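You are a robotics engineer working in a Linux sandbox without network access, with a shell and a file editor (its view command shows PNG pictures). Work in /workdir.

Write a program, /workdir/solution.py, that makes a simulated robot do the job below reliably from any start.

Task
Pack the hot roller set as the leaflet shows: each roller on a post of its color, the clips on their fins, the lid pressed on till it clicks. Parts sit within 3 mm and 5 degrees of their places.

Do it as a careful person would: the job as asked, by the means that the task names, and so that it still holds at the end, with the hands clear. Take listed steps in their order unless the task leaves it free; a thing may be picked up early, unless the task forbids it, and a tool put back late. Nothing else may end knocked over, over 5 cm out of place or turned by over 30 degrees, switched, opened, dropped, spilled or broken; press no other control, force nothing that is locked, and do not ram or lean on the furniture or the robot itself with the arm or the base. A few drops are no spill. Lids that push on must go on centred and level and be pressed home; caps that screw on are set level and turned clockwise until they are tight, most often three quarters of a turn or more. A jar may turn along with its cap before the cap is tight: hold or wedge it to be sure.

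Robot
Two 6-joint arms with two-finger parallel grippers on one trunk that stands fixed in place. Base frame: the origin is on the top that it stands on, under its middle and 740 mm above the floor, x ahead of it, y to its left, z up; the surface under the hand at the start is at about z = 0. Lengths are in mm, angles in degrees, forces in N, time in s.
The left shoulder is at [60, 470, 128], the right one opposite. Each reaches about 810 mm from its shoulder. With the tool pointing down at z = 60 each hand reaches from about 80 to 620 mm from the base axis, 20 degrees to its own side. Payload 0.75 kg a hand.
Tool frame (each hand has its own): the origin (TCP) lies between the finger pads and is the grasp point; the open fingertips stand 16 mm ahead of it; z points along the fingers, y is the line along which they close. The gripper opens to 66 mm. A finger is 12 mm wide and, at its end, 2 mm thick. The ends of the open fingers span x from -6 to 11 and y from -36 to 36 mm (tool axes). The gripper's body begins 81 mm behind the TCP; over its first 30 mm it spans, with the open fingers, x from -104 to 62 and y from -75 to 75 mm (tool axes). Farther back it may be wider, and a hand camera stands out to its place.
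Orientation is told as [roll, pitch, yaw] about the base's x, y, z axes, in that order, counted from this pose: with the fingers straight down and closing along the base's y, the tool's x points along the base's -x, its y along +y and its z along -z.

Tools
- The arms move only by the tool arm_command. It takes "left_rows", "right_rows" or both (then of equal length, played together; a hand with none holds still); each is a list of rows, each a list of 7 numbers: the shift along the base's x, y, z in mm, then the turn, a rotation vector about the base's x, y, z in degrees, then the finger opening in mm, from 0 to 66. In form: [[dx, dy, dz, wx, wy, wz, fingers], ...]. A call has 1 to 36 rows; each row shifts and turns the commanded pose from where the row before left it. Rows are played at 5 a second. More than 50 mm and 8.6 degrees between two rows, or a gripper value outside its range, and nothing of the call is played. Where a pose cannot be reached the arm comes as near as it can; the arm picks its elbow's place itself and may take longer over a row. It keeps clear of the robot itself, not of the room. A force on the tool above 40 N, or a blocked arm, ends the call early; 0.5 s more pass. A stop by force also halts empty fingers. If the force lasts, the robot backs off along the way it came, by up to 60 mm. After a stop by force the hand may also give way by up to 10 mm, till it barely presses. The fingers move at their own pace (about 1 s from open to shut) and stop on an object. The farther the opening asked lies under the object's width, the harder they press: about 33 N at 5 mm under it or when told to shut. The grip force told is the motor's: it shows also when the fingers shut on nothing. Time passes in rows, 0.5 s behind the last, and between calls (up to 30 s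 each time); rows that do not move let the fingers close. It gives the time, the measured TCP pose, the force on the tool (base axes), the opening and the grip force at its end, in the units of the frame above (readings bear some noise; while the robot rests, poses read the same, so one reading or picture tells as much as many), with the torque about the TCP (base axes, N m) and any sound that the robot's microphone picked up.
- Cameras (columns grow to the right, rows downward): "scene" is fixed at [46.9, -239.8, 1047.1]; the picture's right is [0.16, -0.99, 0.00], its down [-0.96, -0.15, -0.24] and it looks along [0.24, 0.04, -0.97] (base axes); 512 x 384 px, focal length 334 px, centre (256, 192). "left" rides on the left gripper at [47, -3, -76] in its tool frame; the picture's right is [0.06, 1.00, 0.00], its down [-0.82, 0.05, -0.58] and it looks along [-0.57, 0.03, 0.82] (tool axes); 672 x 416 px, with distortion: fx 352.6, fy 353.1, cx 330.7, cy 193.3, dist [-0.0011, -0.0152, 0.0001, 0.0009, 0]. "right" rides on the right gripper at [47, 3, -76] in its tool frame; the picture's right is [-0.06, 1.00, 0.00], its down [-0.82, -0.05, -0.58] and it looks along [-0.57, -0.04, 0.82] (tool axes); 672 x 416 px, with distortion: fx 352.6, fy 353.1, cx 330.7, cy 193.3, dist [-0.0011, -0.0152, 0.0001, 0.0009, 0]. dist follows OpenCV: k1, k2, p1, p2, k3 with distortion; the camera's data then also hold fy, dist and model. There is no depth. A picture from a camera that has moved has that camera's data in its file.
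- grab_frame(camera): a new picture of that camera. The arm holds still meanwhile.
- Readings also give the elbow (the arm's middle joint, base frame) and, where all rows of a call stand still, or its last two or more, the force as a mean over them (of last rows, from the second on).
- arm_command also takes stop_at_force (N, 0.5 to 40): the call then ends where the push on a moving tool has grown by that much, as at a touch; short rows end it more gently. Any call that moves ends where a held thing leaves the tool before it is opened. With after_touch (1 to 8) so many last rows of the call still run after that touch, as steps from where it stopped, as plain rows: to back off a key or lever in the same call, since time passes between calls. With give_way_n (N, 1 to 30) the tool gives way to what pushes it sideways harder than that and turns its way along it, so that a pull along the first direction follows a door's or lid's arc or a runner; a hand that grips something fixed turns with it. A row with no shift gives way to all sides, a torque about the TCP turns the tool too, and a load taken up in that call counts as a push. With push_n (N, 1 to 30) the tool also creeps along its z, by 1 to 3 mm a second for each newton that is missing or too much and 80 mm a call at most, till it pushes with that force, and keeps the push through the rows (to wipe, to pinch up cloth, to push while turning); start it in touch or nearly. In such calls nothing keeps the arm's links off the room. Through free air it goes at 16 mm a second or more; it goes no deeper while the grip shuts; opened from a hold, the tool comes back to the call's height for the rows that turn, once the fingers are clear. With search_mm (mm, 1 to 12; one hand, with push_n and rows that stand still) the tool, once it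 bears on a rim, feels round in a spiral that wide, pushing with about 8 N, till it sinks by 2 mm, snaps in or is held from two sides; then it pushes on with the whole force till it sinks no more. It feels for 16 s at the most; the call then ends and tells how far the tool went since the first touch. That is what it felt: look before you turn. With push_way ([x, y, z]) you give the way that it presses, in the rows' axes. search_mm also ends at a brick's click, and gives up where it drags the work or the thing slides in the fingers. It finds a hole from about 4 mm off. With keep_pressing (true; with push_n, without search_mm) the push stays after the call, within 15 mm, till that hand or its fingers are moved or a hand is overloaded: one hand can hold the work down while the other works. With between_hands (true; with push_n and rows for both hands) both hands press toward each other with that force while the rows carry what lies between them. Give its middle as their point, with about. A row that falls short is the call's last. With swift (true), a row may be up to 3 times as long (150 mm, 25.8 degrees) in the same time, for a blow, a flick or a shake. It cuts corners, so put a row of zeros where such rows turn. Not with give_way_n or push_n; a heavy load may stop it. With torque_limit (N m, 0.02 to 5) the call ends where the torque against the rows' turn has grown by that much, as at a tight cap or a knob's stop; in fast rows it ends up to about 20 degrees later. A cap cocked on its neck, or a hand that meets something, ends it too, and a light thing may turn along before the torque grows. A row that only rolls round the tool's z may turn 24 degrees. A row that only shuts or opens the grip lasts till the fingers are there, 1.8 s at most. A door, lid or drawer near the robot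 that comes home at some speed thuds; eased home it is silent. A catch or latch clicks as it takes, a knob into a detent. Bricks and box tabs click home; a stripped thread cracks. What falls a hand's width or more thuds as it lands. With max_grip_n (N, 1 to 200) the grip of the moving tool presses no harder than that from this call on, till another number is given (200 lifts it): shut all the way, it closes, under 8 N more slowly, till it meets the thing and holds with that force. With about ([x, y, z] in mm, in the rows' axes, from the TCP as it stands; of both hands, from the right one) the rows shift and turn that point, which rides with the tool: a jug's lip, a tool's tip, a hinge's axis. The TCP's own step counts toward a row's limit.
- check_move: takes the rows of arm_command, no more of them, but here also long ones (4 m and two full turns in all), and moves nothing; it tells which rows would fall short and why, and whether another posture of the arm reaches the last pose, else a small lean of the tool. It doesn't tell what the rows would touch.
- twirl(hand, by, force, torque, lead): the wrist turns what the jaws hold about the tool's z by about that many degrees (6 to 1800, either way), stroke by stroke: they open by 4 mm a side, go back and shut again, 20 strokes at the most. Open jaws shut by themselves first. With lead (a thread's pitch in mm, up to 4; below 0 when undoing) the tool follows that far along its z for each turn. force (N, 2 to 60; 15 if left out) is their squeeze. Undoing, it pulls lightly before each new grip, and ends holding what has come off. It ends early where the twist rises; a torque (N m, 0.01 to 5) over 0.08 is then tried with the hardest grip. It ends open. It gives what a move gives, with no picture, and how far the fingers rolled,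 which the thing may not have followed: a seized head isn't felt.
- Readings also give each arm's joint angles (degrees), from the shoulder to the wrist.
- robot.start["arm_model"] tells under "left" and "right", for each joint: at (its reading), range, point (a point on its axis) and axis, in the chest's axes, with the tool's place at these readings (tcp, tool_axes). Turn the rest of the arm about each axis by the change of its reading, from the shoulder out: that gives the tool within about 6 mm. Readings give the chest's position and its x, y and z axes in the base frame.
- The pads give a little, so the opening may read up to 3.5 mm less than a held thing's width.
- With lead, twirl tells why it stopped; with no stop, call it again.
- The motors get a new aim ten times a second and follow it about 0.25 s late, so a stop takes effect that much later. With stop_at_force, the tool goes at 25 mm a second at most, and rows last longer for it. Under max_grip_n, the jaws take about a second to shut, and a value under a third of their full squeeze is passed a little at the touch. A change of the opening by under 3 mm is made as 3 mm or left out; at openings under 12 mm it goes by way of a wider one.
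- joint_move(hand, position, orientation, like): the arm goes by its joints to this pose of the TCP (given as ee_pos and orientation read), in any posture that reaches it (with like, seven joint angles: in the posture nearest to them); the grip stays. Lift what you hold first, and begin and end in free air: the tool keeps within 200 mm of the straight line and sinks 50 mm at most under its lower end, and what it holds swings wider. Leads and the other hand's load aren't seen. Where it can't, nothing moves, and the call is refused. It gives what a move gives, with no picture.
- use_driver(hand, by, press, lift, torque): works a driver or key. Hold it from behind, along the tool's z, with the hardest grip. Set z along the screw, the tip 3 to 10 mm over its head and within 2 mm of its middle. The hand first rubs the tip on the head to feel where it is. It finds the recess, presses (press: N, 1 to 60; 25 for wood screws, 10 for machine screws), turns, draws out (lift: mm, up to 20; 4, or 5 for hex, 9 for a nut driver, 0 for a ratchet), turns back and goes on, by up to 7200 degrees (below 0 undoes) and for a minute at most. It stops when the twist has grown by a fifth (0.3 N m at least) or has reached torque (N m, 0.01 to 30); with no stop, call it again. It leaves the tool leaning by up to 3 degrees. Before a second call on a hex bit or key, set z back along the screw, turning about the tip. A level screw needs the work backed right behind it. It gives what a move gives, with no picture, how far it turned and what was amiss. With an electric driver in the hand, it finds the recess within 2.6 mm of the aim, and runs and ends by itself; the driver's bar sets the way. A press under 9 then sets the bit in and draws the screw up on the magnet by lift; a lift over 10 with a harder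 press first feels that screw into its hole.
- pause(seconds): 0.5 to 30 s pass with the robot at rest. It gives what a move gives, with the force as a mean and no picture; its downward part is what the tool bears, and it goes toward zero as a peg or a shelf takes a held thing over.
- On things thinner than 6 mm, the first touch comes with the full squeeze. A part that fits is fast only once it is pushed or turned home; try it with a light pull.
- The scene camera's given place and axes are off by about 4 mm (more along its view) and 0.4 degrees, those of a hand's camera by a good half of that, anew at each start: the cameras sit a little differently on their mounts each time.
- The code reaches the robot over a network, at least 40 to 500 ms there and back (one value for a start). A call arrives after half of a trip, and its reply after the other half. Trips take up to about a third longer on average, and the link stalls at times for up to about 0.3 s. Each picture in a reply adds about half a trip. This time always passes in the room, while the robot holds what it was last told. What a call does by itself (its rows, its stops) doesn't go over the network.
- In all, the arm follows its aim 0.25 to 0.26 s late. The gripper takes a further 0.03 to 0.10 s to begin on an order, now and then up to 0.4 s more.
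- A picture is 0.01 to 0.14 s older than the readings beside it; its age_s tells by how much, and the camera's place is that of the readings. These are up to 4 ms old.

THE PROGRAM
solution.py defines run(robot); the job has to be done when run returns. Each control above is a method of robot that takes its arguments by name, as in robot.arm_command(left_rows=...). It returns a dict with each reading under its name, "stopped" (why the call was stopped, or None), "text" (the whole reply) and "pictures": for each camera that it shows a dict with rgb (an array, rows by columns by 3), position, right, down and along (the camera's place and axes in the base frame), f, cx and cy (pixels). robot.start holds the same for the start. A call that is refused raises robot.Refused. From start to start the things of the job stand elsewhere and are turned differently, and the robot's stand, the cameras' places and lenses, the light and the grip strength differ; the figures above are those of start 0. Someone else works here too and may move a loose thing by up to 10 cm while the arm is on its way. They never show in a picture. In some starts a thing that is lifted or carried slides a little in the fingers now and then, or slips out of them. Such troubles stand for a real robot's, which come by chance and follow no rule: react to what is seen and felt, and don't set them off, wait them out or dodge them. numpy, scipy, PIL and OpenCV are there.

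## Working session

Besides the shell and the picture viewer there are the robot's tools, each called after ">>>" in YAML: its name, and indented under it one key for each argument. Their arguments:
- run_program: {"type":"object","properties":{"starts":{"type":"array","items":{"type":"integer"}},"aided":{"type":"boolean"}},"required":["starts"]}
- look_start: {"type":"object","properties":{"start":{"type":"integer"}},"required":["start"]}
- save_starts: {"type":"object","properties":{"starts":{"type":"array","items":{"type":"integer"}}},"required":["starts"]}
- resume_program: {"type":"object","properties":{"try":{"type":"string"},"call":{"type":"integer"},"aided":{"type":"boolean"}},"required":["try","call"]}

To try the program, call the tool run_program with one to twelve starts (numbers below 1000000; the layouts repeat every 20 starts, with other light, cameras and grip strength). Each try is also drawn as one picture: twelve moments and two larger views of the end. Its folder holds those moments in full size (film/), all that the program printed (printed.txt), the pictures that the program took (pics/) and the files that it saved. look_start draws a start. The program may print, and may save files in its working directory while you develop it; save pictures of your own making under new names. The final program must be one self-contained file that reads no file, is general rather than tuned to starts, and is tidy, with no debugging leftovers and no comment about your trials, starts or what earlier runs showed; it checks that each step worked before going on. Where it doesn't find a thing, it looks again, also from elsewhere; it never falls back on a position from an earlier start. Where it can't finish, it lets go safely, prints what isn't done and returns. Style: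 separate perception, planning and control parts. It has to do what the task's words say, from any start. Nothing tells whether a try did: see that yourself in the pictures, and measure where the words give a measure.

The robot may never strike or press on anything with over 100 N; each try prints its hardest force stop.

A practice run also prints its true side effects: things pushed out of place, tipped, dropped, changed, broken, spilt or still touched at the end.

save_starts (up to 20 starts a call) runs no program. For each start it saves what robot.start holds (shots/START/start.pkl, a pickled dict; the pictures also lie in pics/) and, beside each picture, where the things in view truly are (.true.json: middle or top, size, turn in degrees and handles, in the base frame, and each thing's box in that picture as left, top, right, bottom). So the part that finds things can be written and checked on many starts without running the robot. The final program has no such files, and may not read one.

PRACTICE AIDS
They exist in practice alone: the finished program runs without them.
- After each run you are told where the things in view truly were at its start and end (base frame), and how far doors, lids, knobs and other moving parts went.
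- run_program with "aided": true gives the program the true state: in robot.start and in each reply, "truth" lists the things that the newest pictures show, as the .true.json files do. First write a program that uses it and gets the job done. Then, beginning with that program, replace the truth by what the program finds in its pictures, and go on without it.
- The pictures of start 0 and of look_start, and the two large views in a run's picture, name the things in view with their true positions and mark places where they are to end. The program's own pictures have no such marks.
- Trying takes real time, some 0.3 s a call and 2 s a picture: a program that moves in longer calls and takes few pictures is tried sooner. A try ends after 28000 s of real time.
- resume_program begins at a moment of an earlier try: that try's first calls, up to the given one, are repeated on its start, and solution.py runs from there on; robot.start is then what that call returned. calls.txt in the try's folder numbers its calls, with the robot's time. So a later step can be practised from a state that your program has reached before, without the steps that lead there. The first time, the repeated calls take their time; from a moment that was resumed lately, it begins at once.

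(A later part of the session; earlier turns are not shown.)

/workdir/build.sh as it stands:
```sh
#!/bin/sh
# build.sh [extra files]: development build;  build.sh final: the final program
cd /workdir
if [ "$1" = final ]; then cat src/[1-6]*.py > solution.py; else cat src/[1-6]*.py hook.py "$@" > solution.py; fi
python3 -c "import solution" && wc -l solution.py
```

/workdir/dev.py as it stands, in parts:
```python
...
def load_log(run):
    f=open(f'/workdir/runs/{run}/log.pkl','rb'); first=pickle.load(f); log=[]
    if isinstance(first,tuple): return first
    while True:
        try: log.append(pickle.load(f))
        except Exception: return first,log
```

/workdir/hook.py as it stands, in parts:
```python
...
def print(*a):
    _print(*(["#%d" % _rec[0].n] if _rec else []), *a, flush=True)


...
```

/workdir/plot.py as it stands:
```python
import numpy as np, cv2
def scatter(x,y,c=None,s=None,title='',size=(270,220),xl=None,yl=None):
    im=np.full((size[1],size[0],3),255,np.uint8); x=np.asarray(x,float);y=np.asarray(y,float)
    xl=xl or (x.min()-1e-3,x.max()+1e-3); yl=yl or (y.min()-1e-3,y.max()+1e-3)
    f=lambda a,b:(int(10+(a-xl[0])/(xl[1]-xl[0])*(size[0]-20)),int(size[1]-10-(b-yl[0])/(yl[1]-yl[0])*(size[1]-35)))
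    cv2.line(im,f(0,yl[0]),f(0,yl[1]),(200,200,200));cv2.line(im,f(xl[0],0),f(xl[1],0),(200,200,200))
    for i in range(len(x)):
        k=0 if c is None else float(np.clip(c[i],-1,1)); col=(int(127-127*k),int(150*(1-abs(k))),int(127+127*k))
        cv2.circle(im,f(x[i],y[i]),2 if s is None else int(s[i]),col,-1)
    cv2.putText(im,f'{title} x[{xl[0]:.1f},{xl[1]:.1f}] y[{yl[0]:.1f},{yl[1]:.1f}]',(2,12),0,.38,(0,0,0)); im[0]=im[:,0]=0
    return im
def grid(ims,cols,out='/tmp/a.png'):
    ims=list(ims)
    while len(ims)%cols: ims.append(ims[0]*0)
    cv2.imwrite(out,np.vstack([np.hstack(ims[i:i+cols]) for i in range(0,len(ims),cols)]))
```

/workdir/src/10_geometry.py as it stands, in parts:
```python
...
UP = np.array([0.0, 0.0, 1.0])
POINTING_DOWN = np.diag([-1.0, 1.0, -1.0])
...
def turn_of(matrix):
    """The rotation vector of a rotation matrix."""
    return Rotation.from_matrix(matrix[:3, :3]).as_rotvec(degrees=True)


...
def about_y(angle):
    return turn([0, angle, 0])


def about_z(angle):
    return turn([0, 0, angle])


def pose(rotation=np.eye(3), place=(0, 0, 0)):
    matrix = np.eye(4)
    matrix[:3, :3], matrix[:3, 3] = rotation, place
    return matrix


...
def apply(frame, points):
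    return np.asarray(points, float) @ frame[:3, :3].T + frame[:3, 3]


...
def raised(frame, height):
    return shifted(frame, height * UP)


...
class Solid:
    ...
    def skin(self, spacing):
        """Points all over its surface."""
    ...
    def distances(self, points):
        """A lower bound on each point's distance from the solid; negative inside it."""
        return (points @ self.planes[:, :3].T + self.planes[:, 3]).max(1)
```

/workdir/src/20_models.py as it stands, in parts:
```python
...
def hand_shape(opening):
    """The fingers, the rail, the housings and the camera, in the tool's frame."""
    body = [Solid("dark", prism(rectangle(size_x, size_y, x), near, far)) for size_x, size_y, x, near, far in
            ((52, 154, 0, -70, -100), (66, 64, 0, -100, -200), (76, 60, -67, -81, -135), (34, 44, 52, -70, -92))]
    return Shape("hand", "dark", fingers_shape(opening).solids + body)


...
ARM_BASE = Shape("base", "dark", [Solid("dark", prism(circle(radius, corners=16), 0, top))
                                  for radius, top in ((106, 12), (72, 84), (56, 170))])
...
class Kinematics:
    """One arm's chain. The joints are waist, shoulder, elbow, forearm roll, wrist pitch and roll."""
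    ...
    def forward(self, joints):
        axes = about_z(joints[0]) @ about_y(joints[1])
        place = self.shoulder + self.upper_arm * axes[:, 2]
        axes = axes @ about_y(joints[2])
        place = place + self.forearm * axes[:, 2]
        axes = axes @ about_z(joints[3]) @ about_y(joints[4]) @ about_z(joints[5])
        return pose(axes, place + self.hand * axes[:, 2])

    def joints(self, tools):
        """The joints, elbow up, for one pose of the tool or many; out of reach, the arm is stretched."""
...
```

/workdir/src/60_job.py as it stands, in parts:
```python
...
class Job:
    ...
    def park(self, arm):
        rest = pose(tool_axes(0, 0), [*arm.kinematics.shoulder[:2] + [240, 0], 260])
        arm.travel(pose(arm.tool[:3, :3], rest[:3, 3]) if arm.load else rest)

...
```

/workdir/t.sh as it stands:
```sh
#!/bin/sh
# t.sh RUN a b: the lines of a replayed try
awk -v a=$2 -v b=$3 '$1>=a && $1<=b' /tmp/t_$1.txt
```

```bash
cd /workdir && cat > /tmp/p2.py <<'E'
exec(open('/workdir/dev.py').read())
import re,collections
D=pickle.load(open('/workdir/runs/016_start3/probe.pkl','rb'))
st,_=load_log('016_start3')
K={s:Kinematics(st['arm_model'][s],np.array(st['chest position'])) for s in('left','right')}
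print(K['left'].shoulder,K['right'].shoulder)
rows=[]
for s,p,t in D:
    m=re.search(r'\(row (\d+): ([^;]*); short by ([\d.]+) mm and ([\d.]+)',t)
    if not m: continue
    k=int(m.group(1)); T=p[k]; q=K[s].joints(T)
    kin=K[s]; ax=about_z(q[0])@about_y(q[1]); elbow=kin.shoulder+kin.upper_arm*ax[:,2]; wrist=T[:3,3]-kin.hand*T[:3,2]
    f=np.array([1,1 if s=='right' else -1,1])
    rows.append((np.hypot(*(T[:3,3]-kin.shoulder)[:2])<260,s[0],k,m.group(2)[:24],(T[:3,3]*f).round(),(wrist*f).round(),(elbow*f).round(),q.round(),m.group(3)))
for r in sorted(rows,key=lambda r:r[0]): print(*r[1:])
E
python3 /tmp/p2.py | cut -c1-190 | sed 's/the arm would meet the r//; s/  */ /g; s/\. / /g; s/\.\]/]/g'
```

```text
[ 60 469.9 128 ] [ 60 -470.1 128 ]
l 27 [21 18 95] [ 86 86 271] [ 72 -213 293] [-87 57 37 -19 107 131] 16.0
r 28 [ 52 -19 62] [ 125 -149 195] [ 84 -354 410] [ 79 23 113 83 30 -19] 12.0
l 24 [67 12 72] [ 84 94 254] [ 71 -205 280] [-88 60 35 -4 109 -9] 16.0
l 20 [ 123 -108 146] [ 4 -35 289] [ 40 -315 391] [-97 31 79 33 100 39] 5.0
l 25 [66 28 94] [ 47 88 284] [ 54 -212 292] [ -91 58 34 5 106 -151] 6.0
l 23 [ 95 -74 211] [ -1 -40 383] [ 41 -337 403] [-98 26 68 27 100 57] 11.0
l 28 [74 31 41] [100 2 237] [ 77 -271 360] [-85 41 73 -9 59 50] 18.0
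r 28 [ 24 -49 144] [ 23 -50 344] [ 49 -342 406] [95 25 77 -0 78 58] 14.0
r 26 [ 21 88 143] [116 -61 238] [ 81 -316 391] [ 82 31 90 84 35 -102] 8.0
r 26 [ 92 -14 76] [ 12 -77 248] [ 43 -333 401] [ 97 27 94 -36 48 77] 13.0
r 25 [84 99 78] [ 58 -25 233] [ 59 -289 375] [ 90 36 82 -18 24 -62] 9.0
r 27 [100 69 61] [ -9 -49 180] [ 29 -281 366] [ 99 39 90 -76 41 107] 23.0
r 26 [160 27 68] [ 33 -57 198] [ 49 -295 379] [ 94 35 92 -66 46 -67] 11.0
l 26 [ 65 -7 118] [ 3 57 296] [ 35 -240 328] [ -96 49 47 17 105 -133] 4.0
l 26 [ 45 -58 111] [ 26 18 295] [ 47 -274 362] [-94 40 63 4 100 9] 7.0
r 29 [ 32 40 114] [124 20 290] [ 86 -270 358] [ 83 41 62 29 76 -92] 6.0
r 27 [77 5 92] [ 55 -54 282] [ 58 -330 400] [91 27 86 -9 50 25] 7.0
r 26 [ 50 -103 109] [ 30 -71 305] [ 51 -351 410] [ 94 23 87 -5 79 -25] 15.0
l 28 [ 0 38 304] [-10 -91 457] [ 44 -384 421] [-100 17 67 11 58 159] 14.0
r 27 [ 20 -29 265] [-47 -20 453] [ 20 -303 381] [103 34 42 -20 110 101] 7.0
l 25 [125 -43 135] [ 5 61 257] [ 35 -231 317] [ -96 52 50 37 116 -121] 6.0
r 26 [ 49 103 77] [148 -48 162] [ 101 -271 357] [ 78 42 89 99 40 -121] 4.0
l 25 [71 21 89] [ 47 -17 284] [ 55 -301 383] [-92 34 76 8 60 14] 18.0
r 28 [156 82 69] [ 8 10 182] [ 36 -246 335] [ 96 47 73 -66 58 53] 18.0
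l 26 [ 31 28 173] [ 22 55 371] [ 43 -241 330] [-94 49 34 2 106 14] 13.0
l 27 [ 63 13 117] [ 67 14 317] [ 63 -282 369] [-89 38 62 -1 80 76] 8.0
l 29 [ 17 -0 196] [ -9 29 392] [ 32 -266 354] [-98 42 41 7 106 35] 17.0
r 29 [86 12 63] [ 83 11 263] [ 70 -272 361] [ 87 40 69 -1 71 -163] 4.0
l 29 [ 23 5 178] [ 65 -45 367] [ 62 -342 406] [-89 25 73 -13 68 45] 5.0
l 28 [ 38 -76 162] [-46 -35 339] [ 24 -322 393] [-104 30 71 21 98 -127] 3.0
l 28 [ 28 -51 177] [ 21 14 366] [ 45 -285 371] [-95 37 54 1 108 2] 13.0
r 26 [ 53 -125 122] [-23 -11 267] [ 27 -288 372] [100 37 73 -17 110 -85] 11.0
l 28 [56 35 89] [ 23 -17 279] [ 46 -298 381] [-95 34 76 13 56 -41] 9.0
r 29 [ 1 -13 253] [-30 -4 450] [ 25 -288 371] [101 37 37 -9 110 116] 18.0
l 29 [ 31 6 163] [ 73 -46 352] [ 64 -341 405] [ -88 25 75 -14 65 -135] 9.0
r 23 [ 69 -79 126] [ 18 -5 304] [ 44 -294 378] [ 95 35 69 -13 99 -25] 7.0
l 29 [ 69 -22 134] [ 32 39 321] [ 48 -259 349] [-93 44 52 10 103 -12] 11.0
l 27 [ 64 -23 80] [166 36 241] [ 107 -245 330] [-78 49 58 -26 98 5] 7.0
r 28 [ 25 -61 179] [-40 -69 368] [ 32 -357 411] [104 22 76 -19 85 98] 4.0
l 24 [ 67 6 127] [ 49 42 323] [ 55 -257 347] [-91 44 50 5 96 23] 4.0
r 27 [ 34 -38 93] [171 -79 232] [ 102 -323 393] [ 74 30 92 51 68 -111] 5.0
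l 26 [ 30 -55 102] [ 60 -46 300] [ 60 -329 400] [-90 27 82 -9 73 -67] 9.0
r 28 [ -1 -20 223] [ -6 -9 422] [ 36 -304 384] [ 98 33 49 -1 101 159] 6.0
r 27 [ 33 -30 226] [-22 -87 409] [ 41 -380 420] [102 17 75 -20 75 57] 4.0
l 26 [ 64 -40 61] [ 18 43 236] [ 41 -241 330] [ -95 49 60 12 98 -148] 11.0
r 25 [102 95 78] [ 1 68 248] [ 33 -224 308] [ 96 54 47 -32 76 83] 12.0
r 29 [ 107 -308 79] [ -57 -293 191] [ 42 -443 432] [124 6 137 -41 82 152] 4.0
l 27 [ 236 -441 32] [ 210 -312 183] [ 93 -435 430] [-46 9 137 36 66 28] 3.0
r 28 [ 156 -418 104] [ 112 -461 294] [-183 -512 309] [ 10 -54 147 11 73 141] 7.0
l 27 [ 147 -396 97] [ 121 -419 294] [-107 -608 344] [-40 -45 145 -0 70 73] 5.0
r 22 [ 215 -445 68] [ 245 -589 203] [ 82 -484 433] [-33 5 135 32 79 20] 4.0
r 23 [ 80 -353 101] [ 84 -390 298] [ -1 -673 348] [ 73 -44 144 4 70 115] 6.0
r 16 [ 174 -363 90] [ 130 -271 262] [ 48 -504 432] [ 71 -7 131 -21 79 -23] 3.0
l 27 [ 146 -408 85] [ 238 -354 255] [ 35 -486 432] [-33 -6 132 -2 86 -36] 6.0
l 21 [ 82 -330 80] [ 130 -283 268] [ 41 -521 429] [-69 -10 133 -9 76 117] 9.0
l 25 [ 153 -412 116] [ 86 -459 298] [-191 -570 270] [-22 -62 147 -6 72 97] 6.0
l 21 [ 114 -337 72] [ 67 -240 241] [ 60 -470 434] [ -88 -0 130 15 80 -137] 4.0
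r 20 [ 115 -352 83] [ 104 -284 271] [ 45 -533 427] [ 77 -12 134 -8 77 -15] 4.0
r 27 [ 60 -316 48] [ 48 -295 247] [ 64 -534 427] [ 94 -12 139 -4 59 66] 7.0
l 28 [ 184 -373 67] [ 149 -219 190] [ 86 -397 424] [ -70 15 126 25 86 -158] 3.0
r 20 [ 202 -458 83] [ 337 -519 217] [ 125 -482 427] [-10 12 122 11 92 7] 4.0
l 28 [ 59 -344 92] [ 50 -386 287] [ 84 -677 351] [-97 -43 145 4 66 157] 4.0
l 24 [ 134 -280 39] [ -26 -303 155] [ 32 -415 428] [-117 12 144 58 65 -146] 4.0
l 23 [ 71 -322 50] [ 49 -350 247] [ 73 -606 401] [-95 -27 148 9 52 -42] 4.0
r 20 [ 189 -367 64] [ 216 -396 260] [ -11 -504 424] [ 25 -15 138 12 61 52] 6.0
r 21 [ 207 -403 52] [ 282 -454 231] [ 62 -470 434] [ 4 0 132 17 70 -131] 4.0
r 24 [ 180 -504 63] [ 294 -514 227] [ 80 -474 433] [-11 4 130 -3 81 -3] 5.0
l 27 [ 200 -398 43] [ 174 -399 241] [ -35 -529 413] [-32 -21 146 5 49 142] 5.0
l 29 [ 75 -343 96] [ 74 -341 296] [ 43 -624 392] [ -84 -30 139 0 72 -155] 5.0
l 20 [ 201 -404 81] [ 260 -449 267] [ 9 -475 429] [ -6 -10 132 -15 74 121] 7.0
r 28 [ 20 -333 98] [ -19 -383 287] [ 172 -593 385] [132 -33 142 -20 69 85] 5.0
l 29 [ 186 -471 96] [ 167 -456 294] [-119 -494 375] [ -8 -36 142 5 70 131] 4.0
r 13 [ 138 -460 158] [ 96 -515 346] [ -91 -283 317] [-51 -52 136 20 100 48] 7.0
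l 27 [ 193 -492 61] [ 317 -533 212] [ 116 -483 428] [ 14 11 125 -3 85 -3] 5.0
l 21 [ 168 -446 85] [ 161 -522 270] [ -85 -395 387] [ 27 -32 145 -21 77 -131] 6.0
r 23 [ 152 -437 120] [ 133 -504 307] [-137 -379 343] [-25 -45 142 20 87 70] 3.0
r 28 [ 44 -351 98] [ -8 -361 291] [ 142 -601 392] [122 -30 140 -15 76 113] 5.0
r 16 [ 168 -363 94] [ 143 -341 291] [ -6 -573 408] [ 57 -24 137 -10 69 -56] 4.0
r 23 [ 214 -443 63] [ 194 -408 259] [ -39 -516 414] [ 25 -21 142 -14 58 82] 4.0
l 24 [ 263 -499 40] [ 180 -361 158] [ 89 -444 431] [ -42 7 148 64 62 -145] 5.0
l 26 [ 221 -483 56] [ 234 -513 253] [ -3 -454 427] [ 14 -12 138 -9 60 125] 5.0
l 27 [ 132 -351 72] [ 126 -188 187] [ 82 -375 418] [-77 19 122 13 93 9] 4.0
r 29 [ 113 -356 74] [ 113 -357 274] [ -4 -606 394] [ 65 -29 143 0 66 -18] 5.0
l 25 [ 159 -498 100] [ 157 -501 300] [-122 -412 367] [ 18 -39 142 -1 77 60] 4.0
r 24 [ 172 -338 59] [ 144 -338 257] [ 9 -551 418] [ 58 -18 141 -8 54 -106] 3.0
r 28 [ 77 -302 151] [ -32 -442 243] [ 221 -519 383] [163 -33 151 -56 94 -66] 8.0
l 29 [ 198 -506 93] [ 202 -439 281] [ -65 -497 406] [-12 -25 139 20 72 -85] 4.0
l 19 [ 156 -362 94] [ 130 -340 291] [ -2 -585 405] [-62 -25 137 10 70 59] 5.0
l 23 [ 139 -383 91] [ 153 -379 290] [ -48 -576 394] [-45 -30 140 -2 74 136] 8.0
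r 28 [ 172 -399 93] [ 275 -476 246] [ 41 -470 433] [ -1 -3 132 22 86 -151] 6.0
l 13 [ 187 -498 85] [ 186 -610 251] [ 24 -430 429] [ 48 -10 137 -23 81 107] 4.0
r 29 [ 199 -472 93] [ 288 -321 189] [ 130 -424 422] [ 33 16 125 -23 97 164] 5.0
l 28 [ 55 -308 68] [ 100 -321 262] [ 33 -570 416] [-75 -20 141 -16 60 96] 6.0
```

```bash
cd /workdir && cat > /tmp/p3.py <<'E'
exec(open('/workdir/dev.py').read())
import re
from scipy.optimize import minimize
D=pickle.load(open('/workdir/runs/016_start3/probe.pkl','rb'))
st,_=load_log('016_start3')
K={s:Kinematics(st['arm_model'][s],np.array(st['chest position'])) for s in('left','right')}
S=[]
for i,(s,p,t) in enumerate(D):
    m=re.search(r'\(row (\d+)',t); k=int(m.group(1)) if m else len(p)
    for j in range(max(1,k-8),min(k+1,len(p))):
        T=p[j]; kin=K[s]; q=kin.joints(T); ax=about_z(q[0])@about_y(q[1]); elbow=kin.shoulder+kin.upper_arm*ax[:,2]; wrist=T[:3,3]-kin.hand*T[:3,2]
        S.append((j==k,T,elbow,wrist,kin.shoulder,np.hypot(*(T[:3,3]-kin.shoulder)[:2])<260,i))
hit=np.array([s[0] for s in S]); near=np.array([s[5] for s in S])
H=hand_shape(40); sk=np.vstack([so.skin(14) for so in H.solids]); print(len(sk))
P=np.array([apply(s[1],sk) for s in S]); F=np.array([[s[2]+(s[3]-s[2])*t for t in np.linspace(0,1,31)] for s in S]); SH=np.array([s[4] for s in S])
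def seg(P,a,b):
    d=b-a; t=np.clip((P-a)@d/(d@d),0,1); return np.linalg.norm(P-a-t[...,None]*d,axis=-1)
def mast(x,k):
    a,b=np.array([x[0],x[4],0]),np.array([x[1],x[4],600.]); return np.minimum(seg(P[k],a,b).min(1)-x[2],seg(F[k],a,b).min(1)-x[3])
k=np.flatnonzero(~near); k=k[(mast([0,0,20,40,0],k)<70)|hit[k]]
def loss(x): c=mast(x,k); return np.logaddexp(0,np.where(hit[k],c,-c)/3).sum()
r=minimize(loss,[0,-10,25,45,0.1],method='Nelder-Mead',options=dict(maxfev=500,initial_simplex=np.array([0,-10,25,45,0])+np.vstack([np.zeros(5),10*np.eye(5)]))); c=mast(r.x,k)
print(r.x,r.fun,'hits',np.sort(c[hit[k]]).round(),'free',np.sort(c[~hit[k]])[:25].round())
a,b=np.array([r.x[0],0,0]),np.array([r.x[1],0,600.])
for i in k[hit[k]]:
    d=seg(P[i],a,b); f=seg(F[i],a,b); print(round(d.min()),sk[d.argmin()].round(),P[i][d.argmin()].round(),round(f.min()),f.argmin(),F[i][f.argmin()].round()) if abs(mast(r.x,[i])[0])>9 else 0
print('base')
for i in np.flatnonzero(near&hit):
    L=P[i]-SH[i]*[1,1,0]; rr=np.hypot(L[:,0],L[:,1]); d=np.min([so.distances(L) for so in ARM_BASE.solids],0); print(round(d.min()),sk[d.argmin()].round(),L[d.argmin()].round(),end=' | ')
d=[np.min([so.distances(P[i]-SH[i]*[1,1,0]) for so in ARM_BASE.solids]) for i in np.flatnonzero(near&~hit)]; print('free',np.sort(d)[:30].round())
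E
python3 /tmp/p3.py | sed 's/  */ /g; s/\. / /g; s/\.\]/]/g'
```

```text
650
[ 36.24 -29.44 -1.62 11.18 1.72] 117.07710563482266 hits [-9 -9 -5 -5 -5 0 2 2 2 2 2 2 2 2 3 3 3 3 3 3 3 3 4 4 4 4 4 4 5 5 5 5 5 5 5 6 6 7 7 7 7 9 11 13 17 17] free [-5 -1 2 2 2 2 3 3 3 3 3 3 3 3 3 3 3 3 3 3 3 3 3 3 3]
10 [ 21 -36 -20] [ 30 -9 100] 72 20 [ 80 5 262]
8 [-105 -30 -81] [30 -8 44] 60 30 [ 33 -57 198]
5 [ 14 -14 -100] [ 3 5 297] 2 27 [ -5 1 388]
16 [ -9 -30 -4] [41 7 93] 147 23 [153 30 262]
13 [ -2 -22 16] [ 28 -13 82] 178 30 [171 -79 232]
35 [ 18 -32 -178] [ 8 35 222] 1 23 [ 8 0 262]
base
26 [ 26 -77 -70] [-32 92 97] | 30 [ 26 -77 -70] [ 93 -42 100] | -22 [-105 -30 -81] [-12 -18 148] | -18 [ 26 -77 -70] [ 17 -13 152] | 30 [ 9 -77 -70] [ 90 -42 114] | -13 [-26 -77 -70] [-12 31 157] | 47 [ 26 77 -70] [ 28 99 154] | 8 [10 22 16] [ 69 -38 83] | 28 [-26 -77 -70] [ 19 -81 169] | -23 [ 26 -77 -70] [ 20 13 147] | 43 [-26 77 -70] [ 2 -100 160] | 27 [ 69 22 -70] [ 34 76 172] | 23 [ 10 -22 16] [ 3 128 35] | 37 [10 20 16] [106 -86 49] | 44 [ 10 -22 16] [116 -1 78] | -22 [-105 -30 -81] [ -2 -2 148] | 26 [ 26 77 -100] [ -3 -98 85] | 12 [ 69 22 -92] [-16 -65 129] | 30 [ 26 -77 -70] [ 75 42 134] | 32 [-2 22 16] [123 59 42] | 34 [10 22 16] [105 -10 55] | -5 [-105 -30 -135] [ 17 -48 163] | 8 [-62 30 -81] [ 6 -60 178] | 35 [-26 -77 -70] [ 85 -32 166] | -3 [ 26 -77 -78] [ -7 52 164] | -3 [-105 -30 -81] [ 19 -49 164] | -7 [ -9 -30 -4] [ 47 5 154] | 35 [-2 22 16] [117 40 47] | -23 [-105 4 -81] [ 3 27 147] | -16 [-24 -46 -45] [ 40 1 151] | -6 [ 9 -77 -70] [-24 39 164] | 16 [ 26 77 -70] [ 43 56 163] | 15 [ 26 -77 -100] [ 69 14 158] | 17 [ 26 77 -100] [88 -7 86] | 32 [-26 -77 -70] [ 85 21 130] | 40 [ 10 -22 16] [ 51 -98 71] | -3 [ 69 22 -92] [ 22 48 166] | -10 [ 31 -49 -56] [ 43 13 156] | 28 [ -26 77 -100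] [ 57 62 153] | -13 [-105 30 -112] [-34 25 115] | 6 [ 26 77 -82] [ 59 17 174] | 8 [ 26 -77 -70] [ 39 -50 164] | 4 [-26 -77 -70] [ 58 -11 164] | 29 [-26 77 -70] [ 85 -3 165] | 11 [ 26 -77 -70] [ 51 42 159] | 40 [ -2 -22 16] [113 -4 86] | 22 [ 26 -77 -100] [ 19 -74 160] | free [-35 -30 -25 -20 -19 -18 -18 -17 -15 -15 -14 -14 -13 -13 -13 -13 -12 -11 -10 -10 -10 -10 -10 -9 -9 -9 -9 -9 -9 -8]
```

View /workdir/start0/pics/000_scene.png

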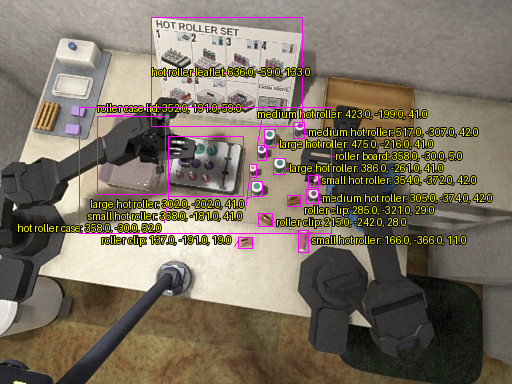

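```bash
cd /workdir && cat > /tmp/p4.py <<'E'
exec(open('/tmp/p3.py').read().split("def mast")[0])
k=np.flatnonzero(~near)
ks=k[hit[k]]
# for each hit: the nearest hand point and forearm point to several candidate axes
for x0,x1 in((0,0),(0,-60),(0,-147),(20,-60)):
    a,b=np.array([x0,0,0.]),np.array([x1,0,600.])
    dh=seg(P[k],a,b).min(1); df=seg(F[k],a,b).min(1); h=hit[k]
    best=min((int(((np.minimum(dh-rh,df-rf)<0)!=h).sum()),rh,rf) for rh in range(0,70,2) for rf in range(0,100,2))
    print(x0,x1,best)
a,b=np.array([0,0,0.]),np.array([0,0,600.])
for i in ks:
    d=seg(P[i],a,b); f=seg(F[i],a,b); print(round(d.min()),sk[d.argmin()].round(),P[i][d.argmin()].round(),round(f.min()),f.argmin(),F[i][f.argmin()].round())
E
python3 /tmp/p4.py | sed 's/  */ /g; s/\. / /g; s/\.\]/]/g'
```

```text
650
0 0 (43, 0, 12)
0 -60 (43, 0, 20)
0 -147 (38, 20, 54)
20 -60 (43, 0, 22)
3 [-105 -10 -135] [ 0 3 264] 82 21 [ 82 4 278]
30 [10 22 16] [30 -0 67] 194 30 [ 125 -149 195]
25 [ 31 -49 -56] [ 18 -17 136] 80 20 [ 80 5 262]
2 [ -94 13 -135] [ 1 1 179] 35 30 [ 4 35 289]
2 [ -26 77 -100] [ 2 0 202] 50 21 [ 49 2 286]
2 [ -72 30 -112] [ -1 -1 273] 40 30 [ -1 40 383]
13 [-26 -77 -70] [ 8 10 115] 99 29 [ 99 7 242]
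4 [ -9 51 -100] [ -1 -4 244] 55 30 [ 23 -50 344]
2 [ 9 64 -70] [ 1 -1 171] 131 30 [116 -61 238]
6 [ 26 64 -78] [ 2 -6 127] 78 30 [ 12 -77 248]
12 [ -51 30 -135] [ 11 5 165] 63 30 [ 58 -25 233]
4 [ 33 32 -122] [ -3 3 106] 50 30 [ -9 -49 180]
24 [-105 -30 -108] [ 13 -19 62] 66 30 [ 33 -57 198]
2 [ 13 38 -100] [ 1 -2 204] 10 24 [ 9 2 303]
2 [-29 -30 -99] [ 1 1 191] 28 28 [ 28 2 300]
16 [ -83 30 -112] [ 6 15 252] 121 26 [119 -19 299]
6 [ 9 64 -70] [ 6 -2 156] 77 30 [ 55 -54 282]
5 [ -94 -13 -135] [ -0 5 224] 77 30 [ 30 -71 305]
2 [ 9 -0 -70] [ -2 1 363] 92 30 [-10 91 457]
2 [ -4 26 -70] [ 2 -0 331] 51 30 [-47 -20 453]
12 [ 33 32 -133] [ 8 -9 195] 11 24 [ 11 -3 269]
21 [ -4 77 -70] [ 17 11 114] 155 30 [148 -48 162]
5 [-17 -64 -70] [ -3 -4 149] 50 30 [ 47 17 284]
3 [ 14 14 -200] [ -0 2 166] 9 29 [ 9 2 187]
2 [ 26 -39 -67] [ -2 -0 243] 26 25 [ 26 -6 364]
3 [-62 -30 -96] [ -3 0 215] 67 29 [ 66 -4 318]
5 [ 33 -11 -200] [ 5 2 398] 5 27 [ -5 1 388]
14 [ -26 -77 -100] [ 4 14 162] 83 28 [ 82 -7 269]
1 [-40 -21 -81] [ -0 0 268] 79 30 [ 65 45 367]
2 [ 26 -51 -92] [ -2 1 231] 58 30 [-46 35 339]
2 [ 14 -23 -200] [ -1 2 370] 22 29 [ 21 -4 366]
3 [ 11 -32 -167] [ 1 -2 227] 26 30 [-23 -11 267]
3 [ 11 -32 -156] [ -2 -2 233] 29 30 [ 23 17 279]
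2 [ -4 13 -70] [ -2 1 323] 31 30 [-30 -4 450]
2 [14 28 0] [ 1 1 168] 86 30 [ 73 46 352]
1 [ -14 14 -200] [ -0 -1 298] 19 30 [ 18 -5 304]
3 [ 17 -51 -100] [ -2 1 220] 34 26 [ 34 1 325]
34 [ 26 -77 -70] [ 33 9 181] 155 23 [153 30 262]
3 [ -4 64 -70] [ -3 1 246] 79 30 [-40 -69 368]
4 [ -4 -64 -70] [ 1 4 194] 50 26 [ 50 -2 326]
30 [-105 -13 -81] [ 25 -16 224] 188 30 [171 -79 232]
2 [ 22 -64 -70] [ -2 -1 176] 76 30 [ 60 46 300]
4 [ 5 14 -200] [ 3 1 422] 11 30 [ -6 -9 422]
4 [-24 46 -45] [ 1 4 276] 90 30 [-22 -87 409]
4 [ 18 32 -122] [ 0 -4 162] 21 26 [ 21 -5 249]
31 [ 33 -32 -200] [-14 28 233] 8 23 [ 8 0 262]
```

```bash
cd /workdir && cat > /tmp/p5.py <<'E'
exec(open('/tmp/p3.py').read().split("def mast")[0])
k=np.flatnonzero(~near); h=hit[k]
T=np.array([s[1] for s in S])[k]; F=F[k]
def pts(L): return np.einsum('nij,mj->nmi',T[:,:3,:3],np.array(L,float))+T[:,None,:3,3]
from scipy.optimize import differential_evolution
zs=[0,-40,-85,-120,-160,-200]
A=pts([[0,0,z] for z in zs]); RAIL=pts([[0,y,-85] for y in(-60,-30,30,60)]); MOT=pts([[-75,0,-100],[-75,0,-120]]); CAM=pts([[47,0,-85]])
def parts(x):
    a,b=np.array([x[0],0,0.]),np.array([x[1],0,600.])
    return np.column_stack([seg(A,a,b)-x[2:8],seg(RAIL,a,b).min(1)-x[8],seg(MOT,a,b).min(1)-x[9],seg(CAM,a,b).min(1)-x[10],seg(F[:,:27],a,b).min(1)-x[11]])
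def loss(x): c=parts(x).min(1); return np.logaddexp(0,np.where(h,c,-c)/2).sum()
r=differential_evolution(loss,[(-60,60),(-200,50)]+[(0,120)]*10,maxiter=120,popsize=12,seed=0,tol=1e-3); c=parts(r.x)
print(r.x.round(),r.fun,'hits',np.sort(c.min(1)[h]).round(),'free',np.sort(c.min(1)[~h])[:25].round(),np.bincount(c.argmin(1)[h]))
E
time python3 /tmp/p5.py | sed 's/  */ /g; s/\. / /g; s/\.\]/]/g'
```

```text
650
[ 44 -179 47 19 68 39 40 36 38 45 33 61] 51.757798514715496 hits [-26 -21 -17 -14 -14 -13 -13 -12 -12 -11 -11 -10 -9 -9 -9 -8 -7 -5 -5 -5 -4 -4 -4 -4 -3 -3 -3 -3 -3 -3 -2 -2 -2 -1 -1 -1 0 0 1.
 2 2 4 5 5 7 11] free [-15 -9 -4 -4 -1 -1 -1 0 1 1 1 2 2 2 2 2 2 2 2 2 3 3 4 4 4] [10 0 7 0 0 1 16 7 2 3]
real	2m48.350s
user	2m48.159s
sys	0m0.175s
```

```bash
cd /workdir && ls runs/014_start138 runs/014_start138/film; python3 -c "
import cv2
im=cv2.imread('/workdir/start0/pics/000_scene.png'); c=cv2.resize(im[200:384,0:260],None,fx=4,fy=4,interpolation=cv2.INTER_CUBIC); c=(255*(c/255)**.6).astype('uint8'); cv2.imwrite('/tmp/a.png',c)"
```

```text
runs/014_start138:
calls.txt
film
film.png
log.pkl
pics
printed.txt
solution.py

runs/014_start138/film:
00_0s.png
01_26s.png
02_66s.png
03_89s.png
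04_119s.png
05_154s.png
06_214s.png
07_267s.png
08_335s.png
09_418s.png
10_587s.png
11_682s.png
```

View /tmp/a.png

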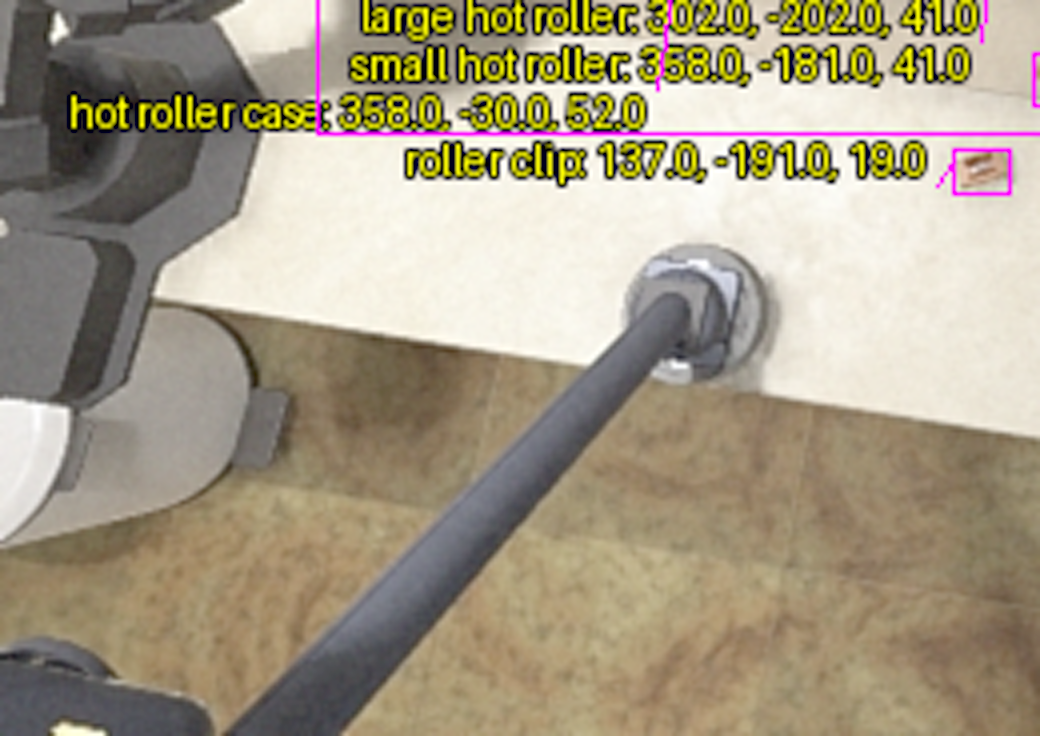

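```bash
cd /workdir && cat > /tmp/p6.py <<'E'
exec(open('/tmp/p3.py').read().split("def mast")[0])
k=np.flatnonzero(near); h=hit[k]
T=np.array([s[1] for s in S])[k].copy(); T[:,:3,3]-=SH[k]*[1,1,0]; E=np.array([s[2] for s in S])[k]-SH[k]*[1,1,0]
def pts(L): return np.einsum('nij,mj->nmi',T[:,:3,:3],np.array(L,float))+T[:,None,:3,3]
from scipy.optimize import differential_evolution
G=[pts([[0,0,0]]),pts([[0,0,-40]]),pts([[0,0,-85]]),pts([[0,y,-85] for y in(-60,60)]),pts([[-75,0,-100],[-75,0,-120]]),pts([[47,0,-85]])]
def vd(P,top): return np.linalg.norm(P-np.clip(P[...,2:],0,top)*UP,axis=-1).min(1)
def ua(P):
    a=np.array([0,0,128.]); d=(E-a)[:,None]; t=np.clip(((P-a)*d).sum(-1)/(d*d).sum(-1),0,1); return np.linalg.norm(P-a-t[...,None]*d,axis=-1).min(1)
keep=(np.min([vd(g,130) for g in G],0)<190)|h; print(len(h),keep.sum(),h.sum())
U=[ua(g)[keep] for g in G]; G=[g[keep] for g in G]; h=h[keep]
def parts(x): return np.column_stack([np.minimum(vd(g,x[0]),u+x[7])-r for g,r,u in zip(G,x[1:],U)])
def loss(x): c=parts(x).min(1); return np.logaddexp(0,np.where(h,c,-c)/2).sum()
r=differential_evolution(loss,[(0,200)]+[(0,160)]*6+[(0,120)],maxiter=80,popsize=10,seed=0,tol=1e-3); c=parts(r.x)
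print(r.x.round(),r.fun,'hits',np.sort(c.min(1)[h]).round(),'free',np.sort(c.min(1)[~h])[:40].round(),np.bincount(c.argmin(1)[h]))
E
time python3 /tmp/p6.py | sed 's/  */ /g; s/\. / /g; s/\.\]/]/g'; grep -n "would meet" runs/014_start140/calls.txt | head -3; grep -n "PLAN\|>>>" /tmp/t_014_start140.txt | tail -32 | cut -c1-200
```

```text
650
2839 2067 47
[ 10 148 61 108 160 145 151 120] 264.07492597942434 hits [-18 -14 -13 -12 -11 -10 -7 -6 -5 -5 -4 -4 -1 -0 0 1 2 2 2 2 3 3 4 4 4 6 8 9 9 10 11 11 12 12 14 15 16 17 17.
 19 20 20 20 20 24 26 27] free [-13 -10 -9 -8 -7 -7 -6 -6 -6 -5 -5 -5 -4 -3 -3 -3 -2 -2 -2 -2 -2 -1 -1 -1 -0 -0 -0 0 1 1 1 1 1 1 1 1 2 2 2.
 2] [33 0 0 11 2 1]
227:159 >>> purple roller 3: the purple roller is no longer where it was
253:179 >>> PLAN right purple roller [423.8 -198.5 41.4] tilt 0 slot purple roller 3 cost 2.0 pad [0. 0. 54.] across [-0.5 0.9 0.] lean 20 20
284:202 >>> PLAN right pink roller [354.7 -371.3 40.7] tilt 1 slot pink roller 1 cost 3.3 pad [0. 0. 54.] across [-0.3 1. 0.] lean 25 25
335:245 >>> PLAN right pink roller [359.1 -180.7 41.1] tilt 1 slot pink roller 2 cost 2.3 pad [0. 0. 54.] across [-0.5 0.9 0.] lean 20 19
399:292 >>> PLAN right pink roller [164.2 -365.1 10.3] tilt 88 slot None cost 21.5 pad [-7. 0. 53.] across [-0. -1. 0.] lean 10 8
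408:300 >>> pink roller 3: the fingers missed the pink roller
420:306 >>> PLAN right pink roller [164. -365.2 10.2] tilt 88 slot None cost 21.5 pad [-7. 0. 53.] across [-0. -1. 0.] lean 10 8
429:314 >>> pink roller 3: the fingers missed the pink roller
441:320 >>> PLAN right pink roller [167.3 -365.3 9.2] tilt 88 slot None cost 22.1 pad [-7. 0. 52.] across [-0. -1. 0.] lean 15 13
450:328 >>> pink roller 3: the fingers missed the pink roller
496:364 >>> PLAN right pink roller [164.1 -365.2 10.4] tilt 88 slot None cost 27.3 pad [-7. -2. 55.] across [-0.3 1. 0.] lean 15 78
506:373 >>> pink roller 3: the fingers missed the pink roller
518:379 >>> PLAN right pink roller [164.3 -365.2 9.8] tilt 88 slot None cost 21.7 pad [-7. 0. 53.] across [-0. -1. 0.] lean 10 8
527:387 >>> pink roller 3: the fingers missed the pink roller
539:393 >>> PLAN right pink roller [164.2 -365.2 10.3] tilt 88 slot None cost 21.9 pad [-7. 0. 52.] across [-0. -1. 0.] lean 15 13
548:401 >>> pink roller 3: the fingers missed the pink roller
560:407 >>> PLAN right pink roller [164. -365.2 10.] tilt 88 slot None cost 21.5 pad [-7. 0. 53.] across [-0. -1. 0.] lean 10 8
569:415 >>> pink roller 3: the fingers missed the pink roller
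581:421 >>> PLAN right pink roller [164.1 -365.2 9.9] tilt 88 slot None cost 21.5 pad [-7. 0. 53.] across [-0. -1. 0.] lean 11 8
590:429 >>> pink roller 3: the fingers missed the pink roller
602:435 >>> PLAN right pink roller [164.1 -365. 10.3] tilt 88 slot None cost 21.5 pad [-7. 0. 52.] across [-0. -1. 0.] lean 15 13
611:443 >>> pink roller 3: the fingers missed the pink roller
623:449 >>> PLAN right pink roller [166.7 -365.2 9.8] tilt 88 slot None cost 21.5 pad [-7. 0. 53.] across [-0. -1. 0.] lean 10 8
632:457 >>> pink roller 3: the fingers missed the pink roller
644:463 >>> PLAN right pink roller [164. -364.9 10.4] tilt 88 slot None cost 34.1 pad [-7. 0. 34.] across [0. 1. 0.] lean 16 73
654:472 >>> pink roller 3: the fingers missed the pink roller
666:478 >>> PLAN right pink roller [167. -365.2 9.4] tilt 88 slot None cost 27.1 pad [-7. -2. 54.] across [-0.3 1. 0.] lean 9 83
669:480 >>> pink roller 3: the right arm was not able to get there
677:484 >>> PLAN right clip [215. -242.1 30.3] tilt 1 slot clip 1 cost 1.7 pad [0. 0. 31.] across [0. 1. 0.] lean 0 1
706:507 >>> PLAN right clip [138.6 -190.8 19.1] tilt 0 slot clip 2 cost 2.8 pad [0. 0. 31.] across [0. 1. 0.] lean 10 10
738:530 >>> PLAN right clip [285.8 -320.2 27.] tilt 2 slot clip 3 cost 2.2 pad [0. 0. 31.] across [0. 1. 0.] lean 1 2
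765:551 >>> Not in place: pink roller 3, lid
real	0m6.912s
user	0m6.745s
sys	0m0.222s
```

```bash
cd /workdir && cat > /tmp/p7.py <<'E'
exec(open('/tmp/p3.py').read().split("def mast")[0])
k=np.flatnonzero(near); h=hit[k]
T=np.array([s[1] for s in S])[k].copy(); T[:,:3,3]-=SH[k]*[1,1,0]; sg=np.where(SH[k][:,1]>0,-1,1)
def pts(L):
    P=np.einsum('nij,mj->nmi',T[:,:3,:3],np.array(L,float))+T[:,None,:3,3]; P[...,1]*=sg[:,None]; return P
from scipy.optimize import differential_evolution
G=[pts([[0,y,5] for y in(-20,20)]),pts([[0,y,-40] for y in(-30,30)]),pts([[0,0,-85]]),pts([[0,y,-85] for y in(-60,60)]),pts([[-75,0,-100],[-75,0,-120]]),pts([[47,0,-85]])]
def vd(P,top): return np.linalg.norm(P-np.clip(P[...,2:],0,top)*UP,axis=-1).min(1)
keep=(np.min([vd(g,130) for g in G],0)<190)|h; G=[g[keep] for g in G]; h=h[keep]
def cyl(P,x): return np.hypot(np.maximum(np.hypot(P[...,0]-x[8],P[...,1]-x[9])-x[0],0),np.maximum(P[...,2]-x[7],0)).min(1)
def box(P,x):
    Q=(P-[x[8],x[9],0])@about_z(x[11]); return np.linalg.norm(np.maximum(abs(Q)-[x[0],x[10],x[7]],0),axis=-1).min(1)
for f in cyl,box:
    def parts(x): return np.column_stack([f(g,x)-r for g,r in zip(G,x[1:])])
    def loss(x): c=parts(x).min(1); return np.logaddexp(0,np.where(h,c,-c)/2).sum()
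    r=differential_evolution(loss,[(0,130)]+[(0,120)]*6+[(0,150),(-50,50),(-50,50),(0,130),(-45,45)],maxiter=200,popsize=12,seed=0,tol=1e-3); c=parts(r.x)
    print(r.x.round(),r.fun,'hits',np.sort(c.min(1)[h]).round(),'free',np.sort(c.min(1)[~h])[:40].round(),np.bincount(c.argmin(1)[h]))
E
time python3 /tmp/p7.py | sed 's/  */ /g; s/\. / /g; s/\.\]/]/g'; ./t.sh 014_start140 292 300 | cut -c1-170
```

```text
650
[120 0 11 41 4 20 12 94 9 3 99 1] 137.41377760416952 hits [-6 -6 -3 -3 -2 -2 -1 -1 -1 -0 -0 -0 -0 -0 -0 -0 -0 -0 -0 -0 -0 -0 -0 -0 -0 -0 -0 -0 0 1 1 3 3 3 4 4 4 4 5 6 7 9 9 10 17 20 56] free [-4 -3 -2 -0 -0 -0 -0 -0 -0 -0 -0 -0 -0 -0 -0 -0 -0 -0 -0 -0 -0 -0 -0 -0 0 0 0 0 1 1 1 1 1 1 1 1 2 2 2 2] [32 10 1 3 1]
[ 40 106 74 23 120 120 52 10 -7 12 29 -21] 166.5841136932904 hits [-16 -12 -11 -8 -7 -7 -6 -5 -4 -3 -3 -3 -2 -2 -1 -1 -0 -0 -0 0 1 1 1 1 1 2 3 3 3 4 4 5 5 5 6 7 7 9 10.
 10 11 12 12 12 13 22 36] free [-12 -8 -8 -7 -5 -5 -4 -4 -3 -3 -3 -3 -2 -2 -1 -1 -1 -1 -1 -1 -0 -0 0 0 0 0 0 1 1 1 2 2 2 2 2 3 3 3 3.
 3] [42 0 0 4 1]
292 fit update/update/update pink roller 216 0.81 rot [3.6 2. -0.4] d [0.5 0.3 -1.] at [164.2 -365.2 10.3]
292 fit update/update/update clip 127 0.88 rot [-1.2 4.2 -6.8] d [-1.6 0.2 1.2] at [286. -319. 29.4]
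292 fit take/inspect/refine pink roller 224 0.84 rot [-5.3 -0. 0.3] d [0. 0.1 0.] at [164.2 -365.1 10.3]
292 >>> PLAN right pink roller [164.2 -365.1 10.3] tilt 88 slot None cost 21.5 pad [-7. 0. 53.] across [-0. -1. 0.] lean 10 8
293 r ake/pick/pick/go 4 tcp [167 -362 87] err [18.9 2.3 27.2] 0.8 F [2 1 1] w 32.0 
294 fit pick/pick/confirm pink roller 137 0.77 rot [0. -0. 0.2] d [0.1 -0.4 -0.6] at [164.3 -365.5 9.8]
295 r ake/pick/pick/go 4 tcp [160 -364 76] err [11.9 1.3 24.] 0.7 F [2 0 2] w 32.0 
296 r e/pick/pick/feel 12 tcp [159 -363 75] err [11.4 1.8 45.1] 0.9 F [1 0 1] w 32.0 
297 r e/pick/pick/feel 13 tcp [159 -363 75] err [11.3 1.7 53.] 0.8 F [2 0 1] w 32.0 
298 r e/pick/pick/feel 13 tcp [159 -363 75] err [11.1 1.7 52.8] 0.8 F [1 1 1] w 32.0 
299 r e/pick/pick/feel 13 tcp [159 -364 74] err [11. 1.6 52.7] 0.8 F [2 -1 0] w 32.0 
300 r e/pick/pick/grip 2 tcp [158 -363 74] F [0 1 1] w 0.0 
300 >>> pink roller 3: the fingers missed the pink roller
real	1m9.159s
user	1m9.439s
sys	0m0.185s
```

```bash
cd /workdir && ./t.sh 014_start140 463 480 | grep -v " fit " | cut -c1-170; ./t.sh 014_start140 364 373 | grep -v " fit " | cut -c1-170; python3 - <<'E'
exec(open('/workdir/dev.py').read())
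st,log=load_log('014_start140')
for k in (296,468,469,370): 
    r=log[k-1][2]; print(k,[ (a,b) for a,b in r.items() if 'reach' in a], r.get('right_joint angles'), r.get('right_ee_pos'))
E
```

```text
463 >>> PLAN right pink roller [164. -364.9 10.4] tilt 88 slot None cost 34.1 pad [-7. 0. 34.] across [0. 1. 0.] lean 16 73
464 r k/pick/travel/go 28 tcp [159 -364 157] err [0.5 0.2 -0.5] 0.3 F [0 2 1] w 65.9 
465 r ake/pick/pick/go 5 tcp [158 -363 86] err [-0.5 1. 23.5] 0.6 F [-1 0 2] w 28.1 
467 r ake/pick/pick/go 3 tcp [159 -363 73] err [-1.1 0.4 19.2] 0.3 F [-1 0 0] w 28.1 
468 r e/pick/pick/feel 11 tcp [159 -364 71] err [-0.8 -1. 42.9] 0.5 F [-1 0 1] w 28.1 
469 r e/pick/pick/feel 13 tcp [159 -364 71] err [-0.8 -1.1 50.8] 0.5 F [0 -1 1] w 28.1 
470 r e/pick/pick/feel 13 tcp [159 -365 71] err [-0.9 -1.1 50.7] 0.5 F [0 0 1] w 28.1 
471 r e/pick/pick/feel 13 tcp [159 -365 71] err [-0.9 -1.2 50.6] 0.5 F [-1 0 1] w 28.1 
472 r e/pick/pick/grip 2 tcp [159 -365 71] F [0 -2 2] w 0.0 
472 >>> pink roller 3: the fingers missed the pink roller
473 r and/release/grip 2 tcp [159 -365 71] F [0 -1 0] w 28.1 
474 r _hand/release/go 5 tcp [159 -364 121] err [0.5 0.8 0.2] 0.6 F [1 0 -2] w 28.1 
475 r ook_at/travel/go 30 tcp [71 -339 159] err [-0.6 0. 1.3] 0.4 F [0 0 1] w 65.9 
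477 r nspect/travel/go 11 tcp [185 -364 96] err [0.6 -0.5 0.5] 0.2 F [0 0 0] w 65.9 
478 >>> PLAN right pink roller [167. -365.2 9.4] tilt 88 slot None cost 27.1 pad [-7. -2. 54.] across [-0.3 1. 0.] lean 9 83
479 r k/pick/travel/go 28 tcp [142 -362 159] err [-0. 1. 0.2] 0.4 F [1 3 2] w 65.9 
480 r ake/pick/pick/go 5 tcp [142 -362 99] err [0.2 1.2 35.8] 0.3 F [0 0 2] w 28.9 
480 >>> pink roller 3: the right arm was not able to get there
364 >>> PLAN right pink roller [164.1 -365.2 10.4] tilt 88 slot None cost 27.3 pad [-7. -2. 55.] across [-0.3 1. 0.] lean 15 78
365 r k/pick/travel/go 28 tcp [137 -362 160] err [-0.5 0.3 -1.1] 0.4 F [1 3 1] w 65.9 
366 r ake/pick/pick/go 5 tcp [137 -363 95] err [-0.3 -0.2 29.3] 0.4 F [-2 0 2] w 28.1 
368 r ake/pick/pick/go 4 tcp [137 -364 89] err [-2.9 -1.2 31.3] 0.8 F [0 0 2] w 28.1 
369 r e/pick/pick/feel 14 tcp [137 -364 89] err [-2.9 -1.4 58.8] 0.8 F [0 -1 2] w 28.1 
370 r e/pick/pick/feel 16 tcp [137 -364 88] err [-2.9 -1.6 66.6] 0.8 F [0 1 1] w 28.1 
371 r e/pick/pick/feel 16 tcp [137 -364 88] err [-2.9 -1.2 66.1] 0.8 F [0 0 1] w 28.1 
372 r e/pick/pick/feel 16 tcp [137 -364 88] err [-2.9 -1.3 65.9] 0.8 F [0 -1 1] w 28.1 
373 r e/pick/pick/grip 2 tcp [138 -364 88] F [-1 0 1] w 0.0 
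373 >>> pink roller 3: the fingers missed the pink roller
296 [('right hand out of reach, approached as far as the arm can', "row 2 (row 2: the arm would meet the robot's body; short by 4.0 mm and 0.0 degrees)")] [40.7, -27.9, 0.0, 147.9, 4.1, 68.3, 38.6] [160.3, -366.2, 74.1]
468 [('right hand out of reach, approached as far as the arm can', "row 2 (row 2: the arm would meet the robot's body; short by 4.0 mm and 0.0 degrees)")] [69.7, -36.4, 0.0, 154.7, -19.3, 63.2, -102.4] [161.4, -365.3, 71.6]
469 [('right hand out of reach, approached as far as the arm can', "row 2 (row 2: the arm would meet the robot's body; short by 3.0 mm and 0.0 degrees)")] [69.7, -36.4, 0.0, 154.8, -19.3, 63.2, -102.4] [161.4, -365.4, 71.5]
370 [('right hand out of reach, approached as far as the arm can', "row 2 (row 2: the arm would meet the robot's body; short by 4.0 mm and 0.0 degrees)")] [73.9, -33.8, 0.0, 149.5, -14.5, 73.6, -102.2] [140.1, -364.9, 88.7]
```

```bash
cd /workdir && cat > dev_probe.py <<'E'


def DEV(robot):
    job = Job(robot)
    for arm in job.arms:
        job.park(arm)
    arm, data = job.right, []
    K = arm.kinematics
    rng = np.random.default_rng(0)
    for n in range(700):
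        while True:
            a, r = (rng.uniform(10, 100), rng.uniform(120, 210)) if n % 2 else (rng.uniform(35, 55), rng.uniform(135, 175))
            place = K.shoulder * [1, 1, 0] + about_z(a) @ [r, 0, 15]
            goal = pose(about_z(rng.uniform(-180, 180)) @ about_y(-rng.uniform(-55, 55)) @ POINTING_DOWN, place)
            q = K.joints(goal)
            if ((K.LOW < q) & (q < K.HIGH + [0, 0, 10, 0, 0, 0])).all():
                break
        top = raised(goal, 150)
        q0, q1 = K.joints(arm.read), K.joints(top)
        path = [K.forward(q0 + t * (q1 - q0)) for t in np.linspace(0, 1, 9)] + [raised(goal, h) for h in range(125, -1, -5)]
        rows = [[*np.r_[(b - a)[:3, 3], turn_of(b[:3, :3] @ a[:3, :3].T)].round(3).tolist(), 30.0] for a, b in zip(path, path[1:])]
        try:
            reply = robot.robot.check_move(**{arm.side + "_rows": rows})
        except robot.Refused as e:
            print(e)
            continue
        data.append((arm.side, path, reply["text"]))
    pickle.dump(data, open("probe.pkl", "wb"))
E
./build.sh dev_probe.py
```

```text
1884 solution.py
```

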